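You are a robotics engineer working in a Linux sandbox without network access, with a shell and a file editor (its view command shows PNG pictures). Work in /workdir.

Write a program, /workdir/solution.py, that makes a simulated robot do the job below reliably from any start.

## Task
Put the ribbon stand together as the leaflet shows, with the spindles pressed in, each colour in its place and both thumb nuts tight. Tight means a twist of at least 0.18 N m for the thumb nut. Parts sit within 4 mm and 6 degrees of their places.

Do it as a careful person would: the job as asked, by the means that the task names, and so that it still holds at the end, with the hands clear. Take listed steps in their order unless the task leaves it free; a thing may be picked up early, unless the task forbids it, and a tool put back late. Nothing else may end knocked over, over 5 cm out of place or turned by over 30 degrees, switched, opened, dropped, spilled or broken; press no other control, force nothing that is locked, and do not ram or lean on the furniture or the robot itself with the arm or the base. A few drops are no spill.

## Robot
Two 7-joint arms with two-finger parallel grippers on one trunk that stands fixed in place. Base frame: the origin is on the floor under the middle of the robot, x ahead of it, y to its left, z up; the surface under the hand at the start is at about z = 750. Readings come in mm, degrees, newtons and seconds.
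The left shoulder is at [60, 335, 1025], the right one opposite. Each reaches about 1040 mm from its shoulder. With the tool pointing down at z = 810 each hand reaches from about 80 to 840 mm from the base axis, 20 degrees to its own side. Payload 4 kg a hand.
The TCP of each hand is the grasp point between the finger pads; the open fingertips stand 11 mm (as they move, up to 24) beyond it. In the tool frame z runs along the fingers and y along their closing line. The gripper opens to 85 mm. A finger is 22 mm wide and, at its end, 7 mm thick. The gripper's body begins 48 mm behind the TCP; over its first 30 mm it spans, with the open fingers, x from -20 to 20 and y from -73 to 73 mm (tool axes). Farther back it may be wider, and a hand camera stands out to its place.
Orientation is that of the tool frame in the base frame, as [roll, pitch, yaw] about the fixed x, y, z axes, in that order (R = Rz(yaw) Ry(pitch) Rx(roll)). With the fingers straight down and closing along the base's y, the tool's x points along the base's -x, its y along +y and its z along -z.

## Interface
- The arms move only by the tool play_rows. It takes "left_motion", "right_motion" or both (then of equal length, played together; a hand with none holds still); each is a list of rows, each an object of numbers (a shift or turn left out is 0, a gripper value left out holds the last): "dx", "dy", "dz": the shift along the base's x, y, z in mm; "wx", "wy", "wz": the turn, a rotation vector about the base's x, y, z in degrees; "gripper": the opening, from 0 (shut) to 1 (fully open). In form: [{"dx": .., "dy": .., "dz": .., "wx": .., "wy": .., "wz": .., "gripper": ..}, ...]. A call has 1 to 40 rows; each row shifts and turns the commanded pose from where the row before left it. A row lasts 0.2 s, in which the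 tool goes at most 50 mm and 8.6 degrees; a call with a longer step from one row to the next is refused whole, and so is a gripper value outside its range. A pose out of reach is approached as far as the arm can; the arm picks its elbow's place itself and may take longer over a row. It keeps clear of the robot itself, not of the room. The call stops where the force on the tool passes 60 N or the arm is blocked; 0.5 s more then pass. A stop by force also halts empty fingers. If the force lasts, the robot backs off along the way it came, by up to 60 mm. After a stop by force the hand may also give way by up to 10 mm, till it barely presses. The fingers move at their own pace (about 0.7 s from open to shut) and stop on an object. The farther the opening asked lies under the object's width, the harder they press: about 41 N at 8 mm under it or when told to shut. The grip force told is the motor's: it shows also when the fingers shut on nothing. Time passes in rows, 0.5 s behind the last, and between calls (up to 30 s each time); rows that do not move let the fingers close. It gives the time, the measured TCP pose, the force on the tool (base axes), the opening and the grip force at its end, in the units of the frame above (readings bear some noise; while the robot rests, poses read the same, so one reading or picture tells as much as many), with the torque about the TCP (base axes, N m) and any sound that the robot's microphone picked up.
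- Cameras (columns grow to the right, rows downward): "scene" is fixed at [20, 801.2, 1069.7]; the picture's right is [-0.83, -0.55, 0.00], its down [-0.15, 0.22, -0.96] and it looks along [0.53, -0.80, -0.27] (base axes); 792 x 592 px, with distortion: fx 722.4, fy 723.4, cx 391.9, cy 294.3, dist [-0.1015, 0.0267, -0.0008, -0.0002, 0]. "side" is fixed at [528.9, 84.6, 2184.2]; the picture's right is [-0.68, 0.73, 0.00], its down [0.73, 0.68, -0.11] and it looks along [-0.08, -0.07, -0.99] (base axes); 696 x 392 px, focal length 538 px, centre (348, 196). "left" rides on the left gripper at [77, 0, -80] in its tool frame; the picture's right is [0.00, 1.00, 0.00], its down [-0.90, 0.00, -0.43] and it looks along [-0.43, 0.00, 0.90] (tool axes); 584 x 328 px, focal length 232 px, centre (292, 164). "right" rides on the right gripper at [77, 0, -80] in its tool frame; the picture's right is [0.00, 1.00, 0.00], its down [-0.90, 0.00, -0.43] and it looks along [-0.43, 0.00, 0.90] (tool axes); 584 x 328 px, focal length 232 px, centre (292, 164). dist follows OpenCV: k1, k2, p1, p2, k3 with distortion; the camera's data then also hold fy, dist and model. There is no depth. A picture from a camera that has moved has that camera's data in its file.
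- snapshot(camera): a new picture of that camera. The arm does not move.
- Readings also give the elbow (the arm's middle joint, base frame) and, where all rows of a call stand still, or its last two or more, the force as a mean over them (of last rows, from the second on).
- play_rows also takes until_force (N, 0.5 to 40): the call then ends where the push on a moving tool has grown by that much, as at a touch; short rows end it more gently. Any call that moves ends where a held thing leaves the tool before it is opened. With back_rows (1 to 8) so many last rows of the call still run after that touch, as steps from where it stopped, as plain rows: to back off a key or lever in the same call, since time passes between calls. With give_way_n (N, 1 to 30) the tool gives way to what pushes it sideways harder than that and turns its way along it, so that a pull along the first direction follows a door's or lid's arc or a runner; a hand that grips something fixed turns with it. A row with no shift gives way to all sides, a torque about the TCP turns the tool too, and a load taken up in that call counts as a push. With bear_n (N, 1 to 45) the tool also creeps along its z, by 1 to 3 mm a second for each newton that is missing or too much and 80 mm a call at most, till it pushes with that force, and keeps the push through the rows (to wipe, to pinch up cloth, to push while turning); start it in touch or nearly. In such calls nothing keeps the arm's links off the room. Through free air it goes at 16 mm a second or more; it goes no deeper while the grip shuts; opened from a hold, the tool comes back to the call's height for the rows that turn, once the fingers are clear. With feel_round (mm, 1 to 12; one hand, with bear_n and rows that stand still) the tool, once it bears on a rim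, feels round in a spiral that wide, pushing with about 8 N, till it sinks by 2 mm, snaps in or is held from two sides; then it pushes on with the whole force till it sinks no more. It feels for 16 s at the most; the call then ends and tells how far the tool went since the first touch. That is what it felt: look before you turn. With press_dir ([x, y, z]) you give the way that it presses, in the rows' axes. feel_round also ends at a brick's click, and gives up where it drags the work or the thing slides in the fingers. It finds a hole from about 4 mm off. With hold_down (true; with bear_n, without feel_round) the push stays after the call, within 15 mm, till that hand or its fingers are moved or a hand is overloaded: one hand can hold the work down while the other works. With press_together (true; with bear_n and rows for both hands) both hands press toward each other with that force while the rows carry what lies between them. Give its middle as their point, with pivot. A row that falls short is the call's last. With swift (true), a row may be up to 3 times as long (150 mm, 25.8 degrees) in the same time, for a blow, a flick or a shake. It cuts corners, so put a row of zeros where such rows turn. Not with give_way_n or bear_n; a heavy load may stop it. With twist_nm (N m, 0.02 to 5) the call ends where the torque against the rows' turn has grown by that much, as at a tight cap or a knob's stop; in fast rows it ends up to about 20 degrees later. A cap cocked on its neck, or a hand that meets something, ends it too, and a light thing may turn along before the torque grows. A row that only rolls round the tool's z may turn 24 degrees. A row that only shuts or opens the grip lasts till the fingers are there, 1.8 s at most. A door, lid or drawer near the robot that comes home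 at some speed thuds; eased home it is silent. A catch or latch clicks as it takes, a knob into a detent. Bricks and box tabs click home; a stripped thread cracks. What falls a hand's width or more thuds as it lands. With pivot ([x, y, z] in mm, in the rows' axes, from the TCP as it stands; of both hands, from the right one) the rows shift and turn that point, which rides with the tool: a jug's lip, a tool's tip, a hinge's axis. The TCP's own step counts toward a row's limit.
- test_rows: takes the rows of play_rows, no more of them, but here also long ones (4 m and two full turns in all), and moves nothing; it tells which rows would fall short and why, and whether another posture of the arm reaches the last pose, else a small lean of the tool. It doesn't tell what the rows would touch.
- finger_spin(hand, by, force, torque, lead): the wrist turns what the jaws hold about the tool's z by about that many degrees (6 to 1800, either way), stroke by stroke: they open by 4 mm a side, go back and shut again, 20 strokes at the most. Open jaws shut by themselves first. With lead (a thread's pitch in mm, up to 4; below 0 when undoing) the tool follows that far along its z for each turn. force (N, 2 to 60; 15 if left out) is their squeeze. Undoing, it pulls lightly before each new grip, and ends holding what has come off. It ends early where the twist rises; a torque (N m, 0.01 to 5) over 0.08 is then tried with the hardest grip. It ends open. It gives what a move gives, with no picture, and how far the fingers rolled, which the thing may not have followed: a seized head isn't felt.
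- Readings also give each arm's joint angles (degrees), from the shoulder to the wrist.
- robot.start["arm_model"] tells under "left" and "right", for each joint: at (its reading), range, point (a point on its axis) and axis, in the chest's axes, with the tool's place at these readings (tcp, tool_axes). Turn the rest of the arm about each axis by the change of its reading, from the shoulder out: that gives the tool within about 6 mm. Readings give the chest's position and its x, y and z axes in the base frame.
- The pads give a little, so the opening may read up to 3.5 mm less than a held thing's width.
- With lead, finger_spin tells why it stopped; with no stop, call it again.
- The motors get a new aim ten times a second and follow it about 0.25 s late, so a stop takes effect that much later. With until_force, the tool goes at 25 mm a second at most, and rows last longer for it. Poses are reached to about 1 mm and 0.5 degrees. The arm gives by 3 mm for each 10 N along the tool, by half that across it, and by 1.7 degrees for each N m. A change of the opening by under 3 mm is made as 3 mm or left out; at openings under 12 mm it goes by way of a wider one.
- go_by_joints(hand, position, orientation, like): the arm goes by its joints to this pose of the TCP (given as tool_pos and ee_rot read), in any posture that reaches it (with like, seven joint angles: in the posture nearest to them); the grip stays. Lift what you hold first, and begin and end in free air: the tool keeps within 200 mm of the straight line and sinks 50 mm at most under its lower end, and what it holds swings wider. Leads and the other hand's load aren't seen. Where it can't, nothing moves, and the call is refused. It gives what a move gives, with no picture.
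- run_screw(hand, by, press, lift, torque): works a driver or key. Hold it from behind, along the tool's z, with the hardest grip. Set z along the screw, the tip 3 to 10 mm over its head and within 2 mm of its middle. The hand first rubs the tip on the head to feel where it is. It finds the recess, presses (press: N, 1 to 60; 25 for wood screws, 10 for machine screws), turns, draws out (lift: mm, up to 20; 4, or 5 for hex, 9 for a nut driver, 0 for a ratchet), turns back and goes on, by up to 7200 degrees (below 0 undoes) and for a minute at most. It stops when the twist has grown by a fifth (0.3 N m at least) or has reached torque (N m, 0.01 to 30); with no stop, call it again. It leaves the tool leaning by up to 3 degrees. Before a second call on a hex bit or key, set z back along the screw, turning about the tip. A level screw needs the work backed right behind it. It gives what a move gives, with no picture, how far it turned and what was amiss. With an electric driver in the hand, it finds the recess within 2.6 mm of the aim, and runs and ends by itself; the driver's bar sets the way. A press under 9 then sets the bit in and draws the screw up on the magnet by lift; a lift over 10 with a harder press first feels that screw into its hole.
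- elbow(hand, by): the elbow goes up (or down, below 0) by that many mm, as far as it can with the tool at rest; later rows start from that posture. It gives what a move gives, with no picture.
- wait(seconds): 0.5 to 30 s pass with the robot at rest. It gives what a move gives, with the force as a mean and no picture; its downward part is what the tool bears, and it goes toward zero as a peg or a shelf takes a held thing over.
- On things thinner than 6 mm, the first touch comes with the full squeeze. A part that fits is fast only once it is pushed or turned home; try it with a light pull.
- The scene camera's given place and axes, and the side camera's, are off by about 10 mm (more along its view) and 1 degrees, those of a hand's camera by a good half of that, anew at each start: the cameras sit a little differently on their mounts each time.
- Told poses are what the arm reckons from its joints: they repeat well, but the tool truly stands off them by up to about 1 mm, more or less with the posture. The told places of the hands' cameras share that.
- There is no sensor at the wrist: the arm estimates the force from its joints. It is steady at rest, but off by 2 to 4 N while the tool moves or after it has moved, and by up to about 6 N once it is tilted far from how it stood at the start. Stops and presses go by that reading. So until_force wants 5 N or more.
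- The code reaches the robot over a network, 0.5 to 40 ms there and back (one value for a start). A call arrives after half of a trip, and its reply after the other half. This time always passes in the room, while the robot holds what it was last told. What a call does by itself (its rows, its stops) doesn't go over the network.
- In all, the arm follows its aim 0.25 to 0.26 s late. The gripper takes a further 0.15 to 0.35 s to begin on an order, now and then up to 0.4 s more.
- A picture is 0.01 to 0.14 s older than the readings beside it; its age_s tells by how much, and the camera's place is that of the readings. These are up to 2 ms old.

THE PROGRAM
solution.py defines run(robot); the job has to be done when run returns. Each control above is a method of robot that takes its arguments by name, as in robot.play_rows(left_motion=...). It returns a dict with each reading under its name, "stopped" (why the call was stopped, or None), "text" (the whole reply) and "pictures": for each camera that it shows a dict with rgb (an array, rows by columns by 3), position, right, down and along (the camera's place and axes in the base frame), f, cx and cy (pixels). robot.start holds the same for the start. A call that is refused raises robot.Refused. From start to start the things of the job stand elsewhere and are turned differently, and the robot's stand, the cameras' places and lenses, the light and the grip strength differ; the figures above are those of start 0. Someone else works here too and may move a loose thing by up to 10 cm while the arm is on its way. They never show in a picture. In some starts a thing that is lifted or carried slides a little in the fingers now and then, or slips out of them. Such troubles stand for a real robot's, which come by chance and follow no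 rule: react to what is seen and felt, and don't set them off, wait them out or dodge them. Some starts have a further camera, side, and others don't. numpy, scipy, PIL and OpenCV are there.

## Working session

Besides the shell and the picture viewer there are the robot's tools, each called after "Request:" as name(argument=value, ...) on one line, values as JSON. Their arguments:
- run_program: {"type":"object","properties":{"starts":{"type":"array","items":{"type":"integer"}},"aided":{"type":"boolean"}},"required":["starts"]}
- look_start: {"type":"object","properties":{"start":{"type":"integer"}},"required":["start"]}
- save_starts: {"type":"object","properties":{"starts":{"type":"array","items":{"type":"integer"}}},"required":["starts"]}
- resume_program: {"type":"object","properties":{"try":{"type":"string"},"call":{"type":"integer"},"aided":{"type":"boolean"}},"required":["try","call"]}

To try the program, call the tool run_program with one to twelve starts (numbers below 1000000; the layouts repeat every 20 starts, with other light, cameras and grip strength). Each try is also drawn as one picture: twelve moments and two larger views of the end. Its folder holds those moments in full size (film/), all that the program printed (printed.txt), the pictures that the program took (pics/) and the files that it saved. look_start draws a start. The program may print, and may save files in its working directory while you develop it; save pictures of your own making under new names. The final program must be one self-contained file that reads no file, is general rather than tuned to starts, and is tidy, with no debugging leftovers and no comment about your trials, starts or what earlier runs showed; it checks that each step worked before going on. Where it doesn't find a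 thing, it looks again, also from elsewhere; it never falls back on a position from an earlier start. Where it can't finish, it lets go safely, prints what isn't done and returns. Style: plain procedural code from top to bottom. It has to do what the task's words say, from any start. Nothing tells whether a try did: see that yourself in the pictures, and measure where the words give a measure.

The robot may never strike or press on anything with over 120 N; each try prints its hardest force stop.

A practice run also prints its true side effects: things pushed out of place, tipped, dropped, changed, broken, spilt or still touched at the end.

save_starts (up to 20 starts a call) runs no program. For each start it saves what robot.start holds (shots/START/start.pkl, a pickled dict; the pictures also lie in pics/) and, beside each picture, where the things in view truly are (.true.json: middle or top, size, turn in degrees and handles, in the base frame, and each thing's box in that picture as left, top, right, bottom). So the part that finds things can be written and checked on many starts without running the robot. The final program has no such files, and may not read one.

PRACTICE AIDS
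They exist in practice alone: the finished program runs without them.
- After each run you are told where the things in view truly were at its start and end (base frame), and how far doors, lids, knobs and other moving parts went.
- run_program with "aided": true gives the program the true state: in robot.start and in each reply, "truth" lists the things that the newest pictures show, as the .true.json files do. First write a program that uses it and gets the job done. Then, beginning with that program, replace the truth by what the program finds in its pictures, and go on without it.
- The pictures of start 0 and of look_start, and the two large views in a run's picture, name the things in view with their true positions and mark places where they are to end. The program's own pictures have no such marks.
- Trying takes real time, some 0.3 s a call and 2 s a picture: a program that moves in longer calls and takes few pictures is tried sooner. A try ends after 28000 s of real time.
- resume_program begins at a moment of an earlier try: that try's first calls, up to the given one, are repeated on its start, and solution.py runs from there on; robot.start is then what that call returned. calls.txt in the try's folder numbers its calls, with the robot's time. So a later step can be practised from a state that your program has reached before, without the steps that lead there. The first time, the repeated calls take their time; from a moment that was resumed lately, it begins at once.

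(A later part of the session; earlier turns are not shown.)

```bash
cd /workdir; cat src/b_vision.py
```

```text
# ---------------------------------------------------------------- seeing

def make_view(hand, picture, pose, opening):
    """A picture with its camera's place and a mask of what the gripper leaves free."""
    rgb = picture['rgb']
    if picture.get('dist') is not None:
        lens = np.array([[picture['f'], 0, picture['cx']], [0, picture.get('fy', picture['f']), picture['cy']], [0, 0, 1]])
        rgb = cv2.undistort(rgb, lens, np.array(picture['dist'], float), None, np.array([lens[0], [0, picture['f'], picture['cy']], lens[2]]))
    view = dict(hand=hand, pose=pose, rgb=cv2.GaussianBlur(rgb.astype(np.float32), (0, 0), .6), f=picture['f'],
                centre=np.array([picture['cx'], picture['cy']]) - .5)
    place_camera(view, *state['mount'][hand])
    fingers = [np.array([(x, y, z) for y, z in outline for x in (x0, x1)]) @ tool_axes(pose).T + pose[:3]
               for outline, x0, x1 in gripper_parts(opening)[:7]]
    view['free'] = cv2.erode(left_free(view, fingers), np.ones((3, 7), np.uint8))
    view['free'][:3] = view['free'][-3:] = view['free'][:, :3] = view['free'][:, -3:] = 0
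    return view


def left_free(view, covers):
    """A mask of the picture without these convex solids, each given by points."""
    free = np.ones(view['rgb'].shape[:2], np.float32)
    for points in covers:
        if ((points - view['eye']) @ view['axes'][:, 2]).min() > 1:
            cv2.fillConvexPoly(free, cv2.convexHull(project(view, points).round().astype(np.int32)), 0)
    return free


def place_camera(view, offset, axes):
    tool = tool_axes(view['pose'])
    view['eye'], view['axes'] = view['pose'][:3] + tool @ offset, tool @ axes


def project(view, points):
    q = (points - view['eye']) @ view['axes']
    return q[..., :2] / np.maximum(q[..., 2:], 1) * view['f'] + view['centre']


def unproject(view, pixel, z):
    ray = view['axes'] @ np.r_[(pixel - view['centre']) / view['f'], 1]
    return view['eye'] + ray * (z - view['eye'][2]) / ray[2]


def sample(image, pixels, border=cv2.BORDER_CONSTANT):
    flat = pixels.astype(np.float32).reshape(len(pixels), -1, 2)
    values = cv2.remap(image, flat, None, cv2.INTER_LINEAR, borderMode=border)
    return values.reshape(pixels.shape[:-1] + image.shape[2:])


def contour(thing, eye):
    """Points on a thing's edges and round outlines as seen from the eye, and their tangents."""
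    form, eye = looks_of(thing), (eye - thing['at']) @ thing['axes']
    rows = [form['edges']]
    for radius, foot, top in form['rims']:
        rim = ring(0, 0, top, radius, 1.7)
        rim[(rim[:, :2] @ eye[:2] > radius ** 2) == (eye[2] > top), 2] = foot
        rows.append(rim)
    for x, y, foot_radius, top_radius, foot, top in form['flanks']:
        slope, toward = (top_radius - foot_radius) / (top - foot), math.atan2(eye[1] - y, eye[0] - x)
        spread = math.acos(np.clip((foot_radius + slope * (eye[2] - foot)) / (math.hypot(eye[0] - x, eye[1] - y) + 1e-6), -1, 1))
        if .8 < spread < 2.6:
            rises = np.linspace(1.5, top - foot - 1.5, max(5, int((top - foot) / 4)))[:, None]
            for a in (toward - spread, toward + spread):
                outward = np.array([math.cos(a), math.sin(a), 0])
                rows.append(np.hstack([[x, y, foot] + outward * foot_radius + rises * (UP + slope * outward), 0 * rises + UP + slope * outward]))
        elif slope:
            rows.append(ring(x, y, foot, foot_radius))
    rows = np.vstack(rows)
    return rows[:, :3] @ thing['axes'].T + thing['at'], rows[:, 3:] @ thing['axes'].T


def hidden(points, eye, blockers):
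    """Which points lie behind or inside one of the blockers."""
    blocked = np.zeros(len(points), bool)
    for thing in blockers:
        form = looks_of(thing)
        start, rays = (eye - thing['at']) @ thing['axes'], (points - eye) @ thing['axes'] + 1e-9
        parts = [(x, y, r, r, foot, top, True) for x, y, r, foot, top in form['rods']] + [box + (False,) for box in form['boxes']]
        for x, y, hx, hy, foot, top, is_round in parts:
            middle, half = np.array([x, y, (foot + top) / 2]) - start, np.array([hx, hy, (top - foot) / 2]) - .4
            near, far = (middle - half * np.sign(rays)) / rays, (middle + half * np.sign(rays)) / rays
            enter, leave = near.max(1), np.minimum(far.min(1), 1)
            if is_round:
                square = (rays[:, :2] ** 2).sum(1)
                closest = rays[:, :2] @ middle[:2] / square
                chord = np.sqrt(np.maximum(0, closest ** 2 - (middle[:2] @ middle[:2] - half[0] ** 2) / square))
                enter, leave = np.maximum(enter, closest - chord), np.minimum(leave, closest + chord)
            blocked |= enter < leave
    return blocked


def visible(points, view, blockers):
    return (sample(view['free'], project(view, points)) > .99) & ~hidden(points, view['eye'], blockers)


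def known_things(group=()):
    return list(group) + [t for t in things.values() if t['state'] != 'lost' and not any(t is g for g in group)]


def edge_profiles(group, views, moves, reach):
    """For each visible contour point: how far the moves shift it across its edge, and the edge strength along there."""
    shifts, strengths = [], []
    offsets = np.arange(-reach - 1, reach + 1.01, .25)
    for view in views:
        points, tangents = map(np.vstack, zip(*(contour(thing, view['eye']) for thing in group)))
        keep = visible(points, view, known_things(group))
        along = project(view, points + tangents) - project(view, points)
        keep &= np.linalg.norm(along, axis=1) > .25 * view['f'] / np.linalg.norm(points - view['eye'], axis=1)
        if not keep.any():
            continue
        points, along = points[keep], along[keep] / np.linalg.norm(along[keep], axis=1, keepdims=True)
        pixels, across = project(view, points), along[:, ::-1] * [1, -1]
        shifts.append(np.stack([((project(view, points + m[:3] + np.cross(m[3:], points - group[0]['at'])) - pixels) * across).sum(1)
                                for m in moves], 1))
        line = pixels[:, None] + across[:, None] * offsets[:, None]
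        colours = sum(sample(view['rgb'], line + along[:, None] * s, cv2.BORDER_REPLICATE) for s in (-1, 0, 1)) / 3
        strength = np.linalg.norm(colours[:, 6:] - colours[:, :-6], axis=2)
        strengths.append(strength * (sample(view['free'], line[:, 3:-3]) > .5))
    if not shifts:
        return np.zeros((0, len(moves))), None, None
    return np.vstack(shifts), np.vstack(strengths), offsets[3:-3]


def displace(group, move):
    turn, pivot = Rotation.from_rotvec(move[3:]).as_matrix(), group[0]['at']
    for thing in group:
        thing['at'], thing['axes'] = pivot + turn @ (thing['at'] - pivot) + move[:3], turn @ thing['axes']


def edge_peaks(strength, offsets):
    """The offset of each profile's nearest clear peak, and its weight."""
    inner = strength[:, 1:-1]
    peaks = inner * ((inner >= strength[:, :-2]) & (inner > strength[:, 2:]))
    i = (np.sqrt(peaks) * np.exp(-(offsets[1:-1] / 1.8) ** 2)).argmax(1)
    before, top, after = (strength[np.arange(len(i)), i + k] for k in range(3))
    fine = np.clip((after - before) / (2 * (2 * top - before - after) + 1e-6), -.5, .5)
    found = peaks[np.arange(len(i)), i]
    return offsets[i + 1] + .25 * fine, found ** 2 / (found ** 2 + 10 ** 2)


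def fit(group, views, moves, span):
    """Moves a rigid group of things by up to span units of each move till its contour lies on the edges in the views.

    Returns the share of the visible contour that has an edge under it, and the number of contour points seen."""
    moves = np.array(moves, float)
    shifts, strength, offsets = edge_profiles(group, views, moves, 3)
    if len(shifts) < 12:
        return 0., 0
    total = np.zeros(len(moves))
    if span:
        reach = min(60, math.ceil(np.abs(shifts).sum(1).max() * span)) + 2
        shifts, strength, offsets = edge_profiles(group, views, moves, reach)
        crest = np.maximum(0, strength - cv2.blur(strength, (25, 1)))
        crest = cv2.GaussianBlur(crest / (crest + 8), (0, 0), sigmaX=2, sigmaY=.01)
        steps = np.linspace(-span, span, 2 * min(10, math.ceil(span * 1.5)) + 1)
        trials = np.array(list(itertools.product(steps, repeat=len(moves))))
        some = np.arange(0, len(shifts), 1 + len(shifts) // 400)
        index = np.clip(((trials @ shifts[some].T - offsets[0]) * 4).round().astype(int), 0, len(offsets) - 1)
        total = trials[(crest[some, index].mean(1) - .01 * np.linalg.norm(trials, axis=1) / span).argmax()]
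        displace(group, total @ moves)
    for _ in range(3):
        shifts, strength, offsets = edge_profiles(group, views, moves, 3)
        if len(shifts) < 12:
            return 0., 0
        found, weight = edge_peaks(strength, offsets)
        step = np.zeros(len(moves))
        for scale in (1.5, 1., .7, .5, .5):
            w = weight / (1 + ((found - shifts @ step) / scale) ** 2)
            step = np.linalg.solve(shifts.T @ (shifts * w[:, None]) + .5 * np.eye(len(moves)), shifts.T @ (w * found) - .1 * total)
        displace(group, step @ moves)
        total = total + step
    return float(np.mean(weight * np.exp(-((found - shifts @ step) / .9) ** 2))), len(found)


SLIDES = [(1, 0, 0, 0, 0, 0), (0, 1, 0, 0, 0, 0), (0, 0, 3, 0, 0, 0)]


def turn_about(thing, axis, point):
    """The move that turns a thing about an axis through a point, so that its ends go about 1 mm."""
    size = max(25, np.linalg.norm(SHAPES[thing['kind']]['edges'][:, :3] @ thing['axes'].T + thing['at'] - point, axis=1).max())
    return np.r_[np.cross(axis, thing['at'] - point), axis] / size


def flat_moves(thing):
    """Sliding on a level surface and, unless the thing stands upright and is round, turning on it."""
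    return SLIDES[:2] + [turn_about(thing, UP, middle_of(thing))] * (is_long(thing) or not is_upright(thing))


def fit_freely(thing, views, span):
    """Fits a round thing that may lie at any height and tilt, and notes how well it fits."""
    for reach in (span, span / 2) * (span > 0) + (0,):
        tips = [turn_about(thing, axis, middle_of(thing)) for axis in thing['axes'].T[:2]]
        rise = [(0, 0, 1.5, 0, 0, 0)]
        if reach:
            fit([thing], views, rise + tips, reach)
            fit([thing], views, rise + SLIDES[:2], reach)
    thing['quality'], thing['seen'] = fit([thing], views, rise + SLIDES[:2] + tips, 0)


def weight(found):
    """How much speaks for a fitted thing."""
    return found['quality'] * found['seen'] ** .3


def level_grid(region, z, cell):
    x, y = np.meshgrid(np.arange(region[0], region[1], cell), np.arange(region[2], region[3], cell), indexing='ij')
    return np.stack([x, y, np.full_like(x, z, float)], -1)


def edge_field(view, grid):
    """The edges of a view laid on a level grid, as vectors of twice their direction, and where the view shows the grid."""
    pixels = project(view, grid)
    colours = cv2.GaussianBlur(sample(view['rgb'], pixels, cv2.BORDER_REPLICATE), (0, 0), .5)
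    free = cv2.erode(sample(view['free'], pixels), np.ones((3, 3)))
    gx, gy = cv2.Sobel(colours, -1, 0, 1, scale=.25), cv2.Sobel(colours, -1, 1, 0, scale=.25)
    xx, yy, xy = (gx * gx).sum(2), (gy * gy).sum(2), (gx * gy).sum(2)
    return np.dstack([yy - xx, -2 * xy]) * (free / (xx + yy + 25 ** 2))[..., None], free


def doubled(tangents):
    return np.stack([tangents[..., 0] ** 2 - tangents[..., 1] ** 2, 2 * tangents[..., 0] * tangents[..., 1]], -1)


def upright_rod_scores(views, region, cell, thing):
    """How much each place of the region looks like an upright spindle."""
    total, seen, heights = 0, 0, thing['at'][2] + np.arange(35, 115, 15)
    for view, z in itertools.product(views, heights):
        grid = level_grid(region, z, cell)
        field, free = edge_field(view, grid)
        away = grid[..., :2] - view['eye'][:2]
        distance = np.linalg.norm(away, axis=2, keepdims=True) + 1e-6
        cells, side = (grid[..., 1::-1] - grid[0, 0, 1::-1]) / cell, away / distance * [1, -1] * 6 / cell
        sides = [(sample(field, cells + s * side) * doubled(away / distance)).sum(2) for s in (-1, 1)]
        free = free * (distance[..., 0] > 15)
        total, seen = total + np.minimum(*sides) * free, seen + free
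    return total / (seen + .15 * len(views) * len(heights)), 0 * total


def outline_scores(views, region, cell, thing):
    """How much each place of the region looks like the thing from above, at the best turn, and that turn."""
    turns = range(0, 180, 2) if is_long(thing) else range(0, 360, 15) if tilt_of(thing) else [0]
    points, tangents = contour(thing, thing['at'] + 5000 * UP)
    level_part = np.linalg.norm(tangents[:, :2], axis=1)
    keep = ~hidden(points, thing['at'] + 5000 * UP, [thing]) & (level_part > .5)
    points, tangents = points[keep], tangents[keep] / level_part[keep, None]
    half = int(np.linalg.norm(points[:, :2], axis=1).max() / cell) + 2
    levels = (points[:, 2] / 6).round()
    levels = [levels == level for level in set(levels) if (levels == level).mean() > (.05 if tilt_of(thing) else .15)]
    fields = []
    for level in levels:
        layers, free = zip(*(edge_field(view, level_grid(region, points[level, 2].mean(), cell)) for view in views))
        fields.append(cv2.GaussianBlur(sum(layers) / np.maximum(1, sum(free))[..., None], (0, 0), .5))
    scores = np.zeros((len(turns),) + fields[0].shape[:2], np.float32)
    for (i, turn), (level, field) in itertools.product(enumerate(turns), list(zip(levels, fields))):
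        kernel = np.zeros((2 * half + 1, 2 * half + 1, 2), np.float32)
        cells = ((points[level] @ about_z(turn).T)[:, :2] / cell).round().astype(int) + half
        np.add.at(kernel, tuple(cells.T), doubled(tangents[level] @ about_z(turn).T))
        scores[i] += sum(cv2.filter2D(field[..., k], -1, kernel[..., k], borderType=cv2.BORDER_CONSTANT) for k in (0, 1))
    return scores.max(0) / sum(level.sum() for level in levels), np.array(turns)[scores.argmax(0)]


def candidates(kind, views, region, count, heights, tilts=(0,)):
    """The places in the region where a thing of this kind fits the views best, at one of the heights and tilts.

    The height is that of an upright thing's foot, or of a tilted thing's middle."""
    cell, models, scores, turns = 2.5 if SHAPES[kind]['boxes'] else 1.5, [], [], []
    for z, tilt in itertools.product(heights, tilts):
        model = dict(kind=kind, at=z * UP - tipped(tilt)[:, 2] * height_of(kind) / 2 * (tilt > 0), axes=tipped(tilt), state='loose')
        score, turn = (upright_rod_scores if kind == 'spindle' else outline_scores)(views, region, cell, model)
        grid = level_grid(region, z + (12 if tilt else 2), cell).reshape(-1, 3)
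        taken = hidden(grid, grid.mean(0) + 50000 * UP, known_things()).reshape(score.shape)
        score[cv2.dilate(taken.astype(np.uint8), np.ones((7, 7))) > 0] = -1
        models, scores, turns = models + [model], scores + [score], turns + [turn]
    best, found = np.max(scores, 0), []
    while len(found) < count and best.max() > .08:
        i, j = np.unravel_index(best.argmax(), best.shape)
        k = np.argmax([score[i, j] for score in scores])
        trials = []
        for flip in (0, 180) if kind == 'stand' else (0,):
            turn = about_z(turns[k][i, j] + flip)
            thing = dict(models[k], at=turn @ models[k]['at'] + [region[0] + i * cell, region[2] + j * cell, 0], axes=turn @ models[k]['axes'])
            if tilt_of(thing):
                fit_freely(thing, views, 4)
            else:
                thing['quality'], thing['seen'] = fit([thing], views, flat_moves(thing), 10 if kind in ('guide', 'spindle') else 4)
            trials.append(dict(thing, score=best[i, j]))
        found += trials
        cv2.circle(best, (int(j), int(i)), int(18 / cell), -1, -1)
    return found


def tones(view):
    """A view as lightness, yellowness and a mask of what neither the gripper nor a known thing on the table covers."""
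    covers = [solid for thing in known_things() for solid in solids(thing)[thing['kind'] == 'stand':]]
    rgb = view['rgb'] + 12
    light = rgb.mean(2)
    return np.dstack([2 * np.log(light), 2.5 * (rgb[..., :2].mean(2) - rgb[..., 2]) / light, view['free'] * left_free(view, covers)])


def rod_contrast(views, rods, spacing):
    """How much each rod (its middle, and its heading and slope in degrees) stands out as a grey band of a spindle's size."""
    turn, slope = np.radians(rods[:, 3:].T)
    axis = np.c_[np.cos(turn) * np.cos(slope), np.sin(turn) * np.cos(slope), np.sin(slope)]
    stations, total, seen = np.arange(spacing / 2 - 72, 72, spacing), 0, 0
    for view in views:
        across = np.cross(axis, rods[:, :3] - view['eye'])
        across = project(view, rods[:, :3] + across / np.linalg.norm(across, axis=1, keepdims=True)) - project(view, rods[:, :3])
        line = project(view, rods[:, None, :3] + stations[:, None] * axis[:, None])
        light, yellow, free = sample(view['tones'], line[:, :, None] + np.c_[[-10, -3.5, 0, 3.5, 10]] * across[:, None, None]).T
        sides = [np.minimum(1, np.abs(light[1:4] - light[k]) * np.clip(1.6 - yellow[k], .3, 1) + np.maximum(0, yellow[k] - yellow[1:4]))
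                 for k in (0, 4)]
        grey, alike = np.clip(2 - 1.6 * np.abs(yellow[1:4].mean(0)), 0, 1), np.clip(1.2 - .7 * np.abs(yellow[0] - yellow[4]), .4, 1)
        shown = free.min(0) > .9
        total, seen = total + np.mean(sides, 1).min(0) * grey * alike * shown, seen + shown
    return np.where(np.abs(stations) < 60, 1, -1) @ (total / np.maximum(seen, 2.5)) * spacing / 120


def lying_spindles(views, region):
    """The places in the region where a lying spindle fits the views best."""
    views, dice, found = [dict(view, tones=tones(view)) for view in views], np.random.default_rng(0), []
    rods = dice.uniform([region[0], region[2], TABLE + 7, 0, -8], [region[1], region[3], TABLE + 35, 180, 8], (200000, 5))
    scores = np.concatenate([rod_contrast(views, some, 12) for some in np.split(rods, 20)])
    for _ in range(14):
        rod = rods[scores.argmax()]
        scores[(np.linalg.norm((rods - rod)[:, :2], axis=1) < 35) & (np.abs(wrapped(2 * (rods - rod)[:, 3])) < 40)] = -1
        spread = dice.normal(size=(500, 5)) * [14, 3, 8, 4, 9]
        trials = rod + np.c_[spread[:, :3] @ about_z(rod[3]).T, spread[:, 3:]]
        for _ in range(6):
            best = trials[np.argsort(-rod_contrast(views, trials, 4))[:40]]
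            trials = dice.multivariate_normal(best.mean(0), 1.6 * np.cov(best.T), 250)
        rod = best.mean(0)
        for flip in (0, 180):
            axes = about_z(rod[3]) @ tipped(90 - rod[4] + flip)
            for back in height_of('spindle') / 2 + np.array([-18, 0, 18]):
                found.append(dict(kind='spindle', at=rod[:3] - axes[:, 2] * back, axes=axes, state='loose'))
                fit(found[-1:], views, [np.r_[axes[:, 2], 0, 0, 0]], 10)
                fit_freely(found[-1], views, 0)
    for rough, floor in itertools.product(sorted(found, key=weight)[-8:], (TABLE, TRAY, TRAY + 7, TABLE + BASE_TOP - 5)):
        axes = about_z(heading(rough['axes'][:, 2])) @ tipped(93)  # Its shadow may have drawn the fit off: lay it flat.
        found.append(dict(rough, at=np.r_[rough['at'][:2], floor + 12], axes=axes))
        fit(found[-1:], views, flat_moves(found[-1]), 8)
        fit_freely(found[-1], views, 2)
    return found


def bare_places(views):
    """The roomiest places on the near half of the green table, away from its edges and from all that is on it."""
    grid, green, seen = level_grid((260, things['stand']['at'][0] + 50, -720, 850), TABLE + 1, 5), 0, 0
    for view in views:
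        (r, g, b), free = np.moveaxis(sample(view['rgb'], project(view, grid)), 2, 0), sample(view['free'], project(view, grid))
        green, seen = green + free * (b < .75 * g) * (r < 1.15 * g), seen + free
    taken = hidden(grid.reshape(-1, 3) + 8 * UP, grid.mean((0, 1)) + 50000 * UP, known_things()).reshape(seen.shape)
    bare = cv2.medianBlur(((green > .4 * seen) & ~taken).astype(np.uint8), 3)
    room, places = 5 * cv2.distanceTransform(np.pad(bare, 1), cv2.DIST_L2, 5)[1:-1, 1:-1], []
    while room.max() > 50:
        i, j = np.unravel_index(room.argmax(), room.shape)
        places.append(grid[i, j] - UP)
        cv2.circle(room, (int(j), int(i)), 16, 0, -1)
    return places


def colours_at(thing, local_points, views):
    """The colours that the views show at these points of a thing, view by view."""
    points = np.array(local_points, float)[:, :3] @ thing['axes'].T + thing['at']
    shown = [(view, visible(points, view, known_things([thing]))) for view in views]
    return [sample(view['rgb'], project(view, points[keep])) for view, keep in shown if keep.mean() > .3]
```

```bash
cd /workdir; cat src/c_find.py; cat build.sh lg.sh ov.sh sec.sh
```

```text
# ---------------------------------------------------------------- finding things

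# The ranges of hue, saturation and brightness of each spool's label, taken relative to the flange beside it.
LABELS = dict(
    white=((-60, 300), (0, .13), (.98, 1.25)), black=((-60, 300), (0, .22), (.1, .48)), pink=((-48, -10), (.14, .5), (.7, 1.1)),
    red=((-9, 8), (.45, .85), (.55, 1.05)), brown=((10, 34), (.25, .65), (.3, .8)), orange=((14, 44), (.35, .9), (.8, 1.1)),
    yellow=((44, 68), (.2, .85), (.85, 1.1)), green=((110, 155), (.28, .7), (.4, .9)), blue=((208, 238), (.38, .85), (.6, 1.05)),
    purple=((252, 288), (.3, .7), (.4, .95)))
LEAST_QUALITY = dict(stand=.4, bar=.45, guide=.5, spindle=.45, nut=.42, white=.35)


def spool_colour(thing, views):
    """The colour of the spool whose top lies where this thing's top does, or None if there is none."""
    circles = [np.r_[0, 0, SPOOL_HEIGHTS[thing['kind']]] + radius * ring(0, 0, 0, 1, .2)[:, :3] for radius in (24.8, 18.5, 3)]
    circles = [thing['at'] + circle @ thing['axes'].T for circle in circles]
    ratios = []
    for view in views:
        flange, label, hole = (sample(view['rgb'], project(view, circle)) for circle in circles)
        shown = [visible(circle, view, known_things([thing])) for circle in circles]
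        both = shown[0] & shown[1]
        if both.mean() > .3:
            cream = np.median(flange[both], 0)
            has_hole = shown[2].mean() < .3 or thing['state'] == 'placed' or np.percentile(hole[shown[2]], 30) < .6 * cream.mean()
            if has_hole and cream.min() > max(60, .68 * cream.max()):
                ratios.append(np.median(label[both] / (flange[both] + 1), 0))
    if not ratios:
        return None
    hue, saturation, brightness = colorsys.rgb_to_hsv(*np.median(ratios, 0))
    tint = ((hue * 360 + 60) % 360 - 60, saturation, brightness)
    return next((colour for colour, ranges in LABELS.items() if all(a <= x <= b for x, (a, b) in zip(tint, ranges))), None)


def looks_right(thing, views, expected=False):
    """Whether a fitted thing has edges and colours enough to be the real one. Where it is expected, less will do."""
    kind = thing['kind']
    if thing['quality'] < LEAST_QUALITY.get(kind, .45) - .12 * (expected and not is_upright(thing)) or thing['seen'] < 20:
        return False
    if kind in LABELS:
        colour = spool_colour(thing, views)
        return colour == kind or (colour is None and thing['quality'] > (.55 - .12 * expected if is_lying(thing) else .6 if expected else 1))
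    probes = dict(stand=rectangle(0, 0, BASE_TOP, 48, 138), bar=rectangle(0, 0, 12, 10, 138), guide=rectangle(0, 0, 40, 1, 65),
                  nut=ring(0, 0, 14.3, 10), spindle=ring(0, 0, 119, 1))[kind]
    shown = colours_at(thing, probes, views)
    tints = [np.median(colours, 0) + 1 for colours in shown]
    if kind in ('stand', 'bar'):
        return any(r > g > b and b < .8 * r for r, g, b in tints)
    if kind == 'nut':
        return any(b < .88 * min(r, g) and r > .95 * g for r, g, b in tints)
    return all(tint.min() > .6 * tint.max() for tint in tints) or kind == 'spindle'


def floor_under(thing, views):
    """The height of what a loose round thing stands on: the green table or a grey tray."""
    form = SHAPES[thing['kind']]
    shown = colours_at(thing, ring(0, 0, 0, max(rod[2] for rod in form['rods']) + 4), views)
    green = np.mean([np.mean(c[:, 2] < .75 * c[:, 1]) for c in shown]) if shown else 0
    return TABLE if green > .6 else TRAY


def settle(thing, views, kind, floor):
    """Refits a found thing as this kind on this floor, with its top on the same line of sight."""
    top = thing['at'] + UP * SHAPES[thing['kind']]['edges'][:, 2].max()
    height = SHAPES[kind]['edges'][:, 2].max()
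    places = [unproject(view, project(view, top), floor + height) for view in views if visible(top[None], view, [])[0]]
    thing.update(kind=kind, at=np.r_[np.mean(places or [top], 0)[:2], floor])
    thing['quality'], thing['seen'] = fit([thing], views, flat_moves(thing), 3)


def find_spools(views, region, found):
    """Adds the upright spools in the region to those found so far, keeping the best seen one of each colour."""
    for thing in candidates('red', views, region, 9, [TRAY + 3]) + candidates('white', views, region, 9, [TRAY]):
        colour = spool_colour(thing, views) if thing['quality'] > .25 else None
        if colour and (colour == 'white') == (thing['kind'] == 'white'):
            settle(thing, views, colour, TRAY)
            if floor_under(thing, views) == TABLE:
                settle(thing, views, colour, TABLE)
            if looks_right(thing, views) and (colour not in found or weight(thing) > weight(found[colour])):
                found[colour] = thing
    return found


def find(kind, views, region, floors=None):
    """The upright things of a kind in the region that aren't known yet, the likeliest first."""
    if kind in SPOOL_HEIGHTS and not floors:
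        return [found for colour, found in find_spools(views, region, {}).items() if colour == kind]
    found = candidates(kind, views, region, 2 if kind == 'stand' else 10, floors or [TABLE if kind in ('stand', 'bar') else TRAY])
    for thing in found:
        if kind == 'nut' and thing['quality'] > .25 and floor_under(thing, views) == TABLE:
            settle(thing, views, kind, TABLE)
    return likeliest(found, views)


def find_fallen(kind, views, region):
    """The things of a kind in the region that lean, lie or stand on the stand's base, the likeliest first."""
    found = find(kind, views, region, [TABLE + BASE_TOP])
    if kind == 'spindle':
        found += lying_spindles(views, region)
    elif not SHAPES[kind]['boxes']:
        found += candidates(kind, views, region, 6, TRAY + height_of(kind) / 2 + np.array([5, 15, 25, 35]), (10, 28, 46, 64))
        found += candidates(kind, views, region, 20, [TRAY + 27], [90]) if kind in SPOOL_HEIGHTS else []
    return likeliest(found, views)


def likeliest(found, views):
    """Those of the found things that look right, the best fitting first. None may lie in a known thing, in the table, or so
    far behind the stand that it may be a drawing on the leaflet."""
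    known = [middle_of(thing) for thing in known_things()]
    found = [thing for thing in found if middle_of(thing)[0] < things['stand'].get('at', WORKSPACE[1:])[0] + 185]
    found = [thing for thing in found if all(np.linalg.norm((middle_of(thing) - middle) * [1, 1, .6]) > 15 for middle in known)]
    return sorted((thing for thing in found if bottom_and_top(thing)[0] > TABLE - 7 and looks_right(thing, views)), key=weight, reverse=True)


def around(point, reach):
    return (max(WORKSPACE[0], point[0] - reach), min(WORKSPACE[1], point[0] + reach),
            max(WORKSPACE[2], point[1] - reach), min(WORKSPACE[3], point[1] + reach))


def note(thing, found):
    thing.update(at=found['at'], axes=found['axes'], quality=found['quality'], state='loose')


def find_again(thing, views):
    """A list with the thing as the views show it about where it was last seen, or an empty one."""
    if 'at' not in thing:
        return []
    trial = dict(thing)
    trial['quality'], trial['seen'] = fit([trial], views, flat_moves(trial), 4)
    return [trial] if looks_right(trial, views, expected=True) else []


def spot(thing, views, region):
    """Finds a loose thing in the views: where it was last seen, or else upright in the region. Returns whether it did."""
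    thing['state'] = 'lost'
    for found in (find_again(thing, views) or find(thing['kind'], views, region))[:1]:
        note(thing, found)
    return thing['state'] == 'loose'


def spot_stand(views):
    """Finds the stand, with all that is on it, in the views. Returns whether it did."""
    stand = things['stand']
    group = [stand] + [thing for thing in things.values() if thing['state'] == 'placed']
    before, slides = dict(stand), SLIDES[:2] + [(0, 0, .5, 0, 0, 0)]

    def set_stand(place):
        stand.update(at=np.r_[place['at'][:2], TABLE], axes=place['axes'])
        for thing in group[1:]:
            thing.update(seated(thing))

    def fit_stand(place, span, least_seen):
        set_stand(place)
        quality, seen = fit(group, views, slides + flat_moves(stand)[2:], span)
        return quality * (seen > least_seen), seen, dict(stand)

    quality, seen, best = fit_stand(before, 4, 40)
    turn = wrapped(heading(best['axes'][:, 0]) - heading(before['axes'][:, 0]))
    if quality < .42:
        for thing in group:
            thing['state'] = 'lost'
        places = candidates('stand', views, around(before['at'], 280), 3, [TABLE])
        places = [place for place in places if np.linalg.norm(place['at'] - before['at']) < 130]
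        for thing in group:
            thing['state'] = 'loose' if thing is stand else 'placed'
        quality, seen, best = max((fit_stand(place, 3, 100) for place in places), key=lambda entry: entry[0], default=(0, 0, None))
    elif abs(turn) < 2.5:  # The less a picture shows of the stand, the less it tells about a small turn.
        set_stand(dict(best, axes=about_z(-turn / (1 + (seen / 400) ** 2)) @ best['axes']))
        fit(group, views, slides, 1)
        best = dict(stand)
    set_stand(before if quality < .42 else best)
    return quality >= .42


def fit_in_hand(thing, view, freedoms, span, slide=0, swing=0):
    """A copy of a held thing, slid down and swung in the fingers as given, then fitted to the view with these freedoms."""
    tool = tool_axes(view['pose'])
    pinch, turn = view['pose'][:3] + tool[:, 2] * 12, Rotation.from_rotvec(tool[:, 1] * swing, degrees=True).as_matrix()
    arm = turn @ (thing['at'] - pinch) - slide * UP
    trial = dict(thing, at=pinch + arm, axes=turn @ thing['axes'])
    size = max(60, np.linalg.norm(SHAPES[thing['kind']]['edges'][:, :3], axis=1).max())
    ways = dict(level=np.r_[np.cross(tool[:, 1], UP), 0, 0, 0], slide=np.r_[UP, 0, 0, 0],
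                swing=np.r_[np.cross(tool[:, 1], arm), tool[:, 1]] / size)
    moves = [ways[freedom] for freedom in freedoms]
    sideways = [np.r_[tool[:, 1], 0, 0, 0], np.r_[np.cross(UP, arm), UP] / size / 2][:1 + is_long(thing)]
    fit([trial], [view], moves, span)
    trial['quality'], trial['seen'] = fit([trial], [view], moves + sideways, 1)
    return dict(trial, grip=((trial['at'] - view['pose'][:3]) @ tool, tool.T @ trial['axes']))


def spot_in_hand(thing, view):
    """Measures how a held thing sits between the fingers. It is only taken to have slid or swung if that fits clearly better."""
    thing['state'], most_slide = 'lost', 28 if thing['kind'] == 'spindle' else GRIPS[thing['kind']][2] - 1
    best = fit_in_hand(thing, view, ['level' if view['pose'][4] < STEEP_LEAN else 'slide'], 4)
    slid = [fit_in_hand(thing, view, ['slide'], 3, slide) for slide in range(3, most_slide, 6)]
    swings = range(-21, 22, 7) if best['quality'] < .35 or thing['shifted'] else [0] * is_long(thing)
    for trials in slid, [fit_in_hand(thing, view, ['level', 'slide', 'swing'], 8, 0, swing) for swing in swings]:
        trial = max(trials, key=lambda trial: trial['quality'] * trial['seen'], default=best)
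        change = max(abs(trial['at'][2] - best['at'][2]), math.degrees(Rotation.from_matrix(trial['axes'].T @ best['axes']).magnitude()))
        gain = (trial['quality'] * trial['seen'] - best['quality'] * best['seen']) / max(1, trial['seen'], best['seen'])
        clear = change > 2.5 and gain > .08 if thing['shifted'] else change > 4 and gain > .15
        if clear and thing['at'][2] - trial['at'][2] < most_slide:
            best = dict(trial, shifted=True)
    thing.update(best if best['quality'] > .35 else {}, state='held')
    return best['quality'] > .35


def calibrate(hand, views):
    """Corrects the camera's mount till the spools stand at the same places in all views. Returns the misfit left."""
    offset, axes = state['mount'][hand]
    sightings = []
    for view in views:
        for thing in candidates('red', [view], WORKSPACE, 7, [TRAY + 3]):
            quality, seen = fit([thing], [view], SLIDES, 1)
            quality, seen = fit([thing], [view], SLIDES, 0)
            colour = spool_colour(thing, [view]) if quality > .55 and seen > 90 else None
            top = (thing['at'] + UP * SPOOL_HEIGHTS['red'] - view['eye']) @ view['axes']
            if colour not in (None, 'white') and np.linalg.norm(top) < 420:
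                sightings.append((view, colour, top, TRAY + SPOOL_HEIGHTS[colour]))
    colours = np.array([s[1] for s in sightings])
    if len(sightings) < len(set(colours)) + 5:
        return math.inf

    def misfit(x):
        state['mount'][hand] = offset + x[:3], axes @ Rotation.from_rotvec(x[3:], degrees=True).as_matrix()
        for view in views:
            place_camera(view, *state['mount'][hand])
        tops = [view['eye'] + view['axes'] @ top for view, _, top, _ in sightings]
        places = np.array([unproject(view, project(view, top), z)[:2] for (view, _, _, z), top in zip(sightings, tops)])
        places -= [places[colours == colour].mean(0) for colour in colours]
        heights = np.array([top[2] - s[3] for s, top in zip(sightings, tops)])
        return np.r_[places.ravel(), heights / 10, x[:3] / 20, x[3:] / 2]

    correction = least_squares(misfit, np.zeros(6), loss='soft_l1', f_scale=.4).x
    return float(np.median(np.abs(misfit(correction)[:2 * len(sightings)])))
#!/bin/bash
cd /workdir; cat src/[a-y]_*.py > core.py
if [ "$1" = dev ]; then cat core.py src/z_dev.py > solution.py; fi
if [ "$1" = final ]; then cp core.py solution.py; fi
#!/bin/bash
# compact view of a log: lg.sh dir from to
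sed -n "${2:-1},${3:-9999}p" $1/log.txt | sed -E 's/ el \[[^]]*\]//; s/stopped in row [0-9]+ \((left|right) hand\): /STOP /; s/the force on the tool changed.*/force/; s/array|np.float64//g; s/ +/ /g; s/\[ /[/g; s/\. / /g' | cut -c1-${W:-190}
#!/bin/bash
# overview of a log: only the capital lines and fallen finds
grep -nE "^ *[0-9.]+ ([A-Z]{3,}| fallen)|Traceback|Error" runs/$1/log.txt | grep -v SURVEY | sed -E "s/array|np.float64//g; s/'//g; s/ +/ /g; s/\[ /[/g; s/\. / /g; s/\.,/,/g; s/([0-9]\.[0-9])[0-9]+/\1/g; s/offset/off/; s/take: \(\[[^,]*,[^,]*,[^,]*, ([^,]*),([^,]*),[^)]*\)/take \1\2/; s/leave: \(\[[^,]*,[^,]*,[^,]*, ([^,]*),([^,]*),[^)]*\)/leave \1\2/; s/goal: None, //; s/(room|drop): [^,]*, //g" | cut -c1-${W:-170} | sed -n "${2:-1},${3:-999}p"
#!/bin/bash
# sec.sh run 'from pattern' lines
n=$(grep -n "$2" runs/$1/log.txt | head -1 | cut -d: -f1); ./lg.sh runs/$1 $((n+${4:-0})) $((n+$3))
```

```bash
cd /workdir; for s in 120 121 122 124 125 126 127 128 129 131 133 136; do echo == $s; grep -E " spin |FAST" runs/020_start$s/log.txt | cut -c1-260; grep TWISTS runs/020_start$s/log.txt | sed -E 's/.*\] //' | tr '\n' ';'; echo; done; ls runs/020_start133
```

```text
== 120
  773.8  spin True [ 533.7  132.1  908.  -158.3   -0.     1. ] fingers rolled: 502.0 strokes: 5 stopped: the twist at the wrist rose to the torque asked for
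  776.2 FAST nut 1 True
  993.5  spin True [ 532.9 -132.7  907.6 -111.9   -0.4    0. ] fingers rolled: 502.0 strokes: 5 stopped: the twist at the wrist rose to the torque asked for
  995.9 FAST nut 2 True

== 121
  778.3  spin True [693.9  68.  906.6 -37.2  -1.2  -0.2] fingers rolled: 553.0 strokes: 6 stopped: the twist at the wrist rose to the torque asked for
  780.6 FAST nut 1 True
  996.8  spin True [440.8  -7.3 908.4 -95.9   0.2   0.2] fingers rolled: 502.0 strokes: 5 stopped: the twist at the wrist rose to the torque asked for
  999.1 FAST nut 2 True

== 122
  752.7  spin True [ 532.7  182.4  907.2 -162.5   -0.7    0.5] fingers rolled: 502.0 strokes: 5 stopped: the twist at the wrist rose to the torque asked for
  755.0 FAST nut 1 True
  983.6  spin True [533.  -83.2 909.  -15.7  -0.    0.5] fingers rolled: 553.0 strokes: 6 stopped: the twist at the wrist rose to the torque asked for
  985.9 FAST nut 2 True

== 124
  743.5  spin True [ 409.4  143.3  907.4 -193.8    0.2    0.6] fingers rolled: 523.0 strokes: 5 stopped: the twist at the wrist rose to the torque asked for
  745.9 FAST nut 1 True
  967.6  spin True [673.4 146.9 908.2 -38.4   0.7  -0.4] fingers rolled: 553.0 strokes: 6 stopped: the twist at the wrist rose to the torque asked for
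  970.0 FAST nut 2 True

== 125
  774.9  spin True [ 532.9  132.   907.9 -156.5   -0.3    0.5] fingers rolled: 502.0 strokes: 5 stopped: the twist at the wrist rose to the torque asked for
  777.2 FAST nut 1 True
 1005.3  spin True [ 533.  -131.8  908.3   -9.4    0.5    0.2] fingers rolled: 541.0 strokes: 6 stopped: the twist at the wrist rose to the torque asked for
 1007.7 FAST nut 2 True

== 126
  769.4  spin True [682.9 182.3 906.6 -38.2  -0.7   0.7] fingers rolled: 553.0 strokes: 6 stopped: the twist at the wrist rose to the torque asked for
  771.7 FAST nut 1 True
  997.7  spin True [682.  -81.8 906.9  48.9   0.5  -0.8] fingers rolled: 578.0 strokes: 6 stopped: the twist at the wrist rose to the torque asked for
 1000.0 FAST nut 2 True

== 127
  766.9  spin True [633.7 131.8 906.6 -37.4   0.2  -0.7] fingers rolled: 553.0 strokes: 6 stopped: the twist at the wrist rose to the torque asked for
  769.2 FAST nut 1 True
  996.3  spin True [ 632.9 -132.2  906.7   -1.3   -0.1   -0.5] fingers rolled: 553.0 strokes: 6 stopped: the twist at the wrist rose to the torque asked for
  998.6 FAST nut 2 True

== 128
  780.5  spin True [634.4 232.  904.5 -37.3   0.7  -0.2] fingers rolled: 553.0 strokes: 6 stopped: the twist at the wrist rose to the torque asked for
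  782.8 FAST nut 1 True
 1008.7  spin True [633.  -31.7 906.8  -6.3   0.9   0.1] fingers rolled: 567.0 strokes: 6 stopped: the twist at the wrist rose to the torque asked for
 1011.0 FAST nut 2 True

== 129
  773.9  spin True [583.7 230.6 910.  -38.3   0.4   0.2] fingers rolled: 543.0 strokes: 6 stopped: the twist at the wrist rose to the torque asked for
  776.4 FAST nut 1 True
 1001.2  spin True [582.6 -32.4 906.8  -4.3   0.9   0.2] fingers rolled: 553.0 strokes: 6 stopped: the twist at the wrist rose to the torque asked for
 1003.5 FAST nut 2 True

== 131
  948.4 FAST nut 1 True
 1173.3  spin True [548.  -10.8 911.5  -5.5  -1.9  -0.5] fingers rolled: 553.0 strokes: 6 stopped: the twist at the wrist rose to the torque asked for
 1175.6 FAST nut 2 True
0.105 42.0;0.18 25.7;0.176 26.0;0.187 25.2;0.126 25.7;0.185 26.0;0.333 25.7;0.286 25.7;0.326 25.7;0.365 26.0;0.357 26.0;
== 133
  987.4 FAST nut 1 True
 1231.1  spin True [556.2  66.1 907.2 -62.6   0.7   0.5] stops so far: 1 fingers rolled: 553.0 strokes: 6 stopped: the twist at the wrist rose to the torque asked for
 1233.4 FAST nut 2 True
0.049 41.9;0.107 25.6;0.081 24.8;0.122 25.2;0.148 25.2;0.202 25.2;0.136 25.2;0.178 25.2;0.196 25.2;0.061 25.2;0.108 25.2;0.148 25.2;0.087 25.2;0.138 25.2;0.201 25.6;0.342 25.6;
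== 136
  760.3  spin True [683.1 231.9 907.1 -37.1   0.7   0.7] fingers rolled: 553.0 strokes: 6 stopped: the twist at the wrist rose to the torque asked for
  762.7 FAST nut 1 True
 1067.9 FAST nut 2 True
-0.067 41.5;-0.078 25.2;-0.09 25.2;0.048 25.2;0.193 25.7;0.221 25.7;
calls.txt
film
film.png
log.txt
pics
printed.txt
shots.pkl
solution.py
```

```bash
cd /workdir; grep -E " stand " runs/020_start133/log.txt | cut -c1-90 | awk 'NR%2==1' | tail -40; cat runs/020_start133/printed.txt
```

```text
   51.8  spot stand True [685.4  35.2 750. ] q0.50 q0.50 n1324 
   89.5  stand True [685.2  36.9 750. ] -102.0 q0.83 n88 
  119.8  stand True [685.   36.7 750. ] -101.89 q0.87 n312 
  136.4  stand True [684.9  36.6 750. ] -101.83 q0.83 n373 
  159.4  stand True [685.1  36.7 750. ] -101.86 q0.78 n168 
  190.2  stand True [685.1  36.2 750. ] -101.84 q0.83 n123 
  223.3  stand True [685.3  36.3 750. ] -101.78 q0.71 n393 
  256.0  stand True [684.1  37.1 750. ] -101.93 q0.75 n308 
  287.7  stand True [685.2  36.4 750. ] -101.9 q0.67 n204 
  318.4  stand True [684.2  36.5 750. ] -101.87 q0.77 n438 
  349.6  stand True [684.8  36.7 750. ] -101.73 q0.74 n418 
  382.2  stand True [685.2  36.2 750. ] -101.73 q0.81 n222 
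  408.6  stand True [684.9  36.4 750. ] -101.75 q0.72 n455 
  439.1  stand True [684.8  37.2 750. ] -101.39 q0.66 n403 
  469.9  stand True [684.8  37.2 750. ] -101.43 q0.75 n369 
  501.6  stand True [685.6  36.9 750. ] -101.59 q0.73 n564 
  519.6  stand True [685.2  37.1 750. ] -101.68 q0.71 n545 
  545.4  stand True [684.5  37.1 750. ] -101.68 q0.70 n318 
  556.4  stand True [685.1  37.2 750. ] -101.68 q0.70 n503 
  581.2  stand True [685.1  36.  750. ] -101.8 q0.58 n403 
  590.3  stand True [685.6  37.3 750. ] -101.92 q0.60 n781 
 1014.1  stand False [685.6  37.3 750. ] -101.92 q0.20 n371 
 1027.3  stand True [688.4  47.1 750. ] -105.85 q0.63 n345 
 1037.1  stand True [688.5  47.3 750. ] -105.91 q0.67 n198 
The ribbon stand is put together.
clock 1237.1 pictures 93
```

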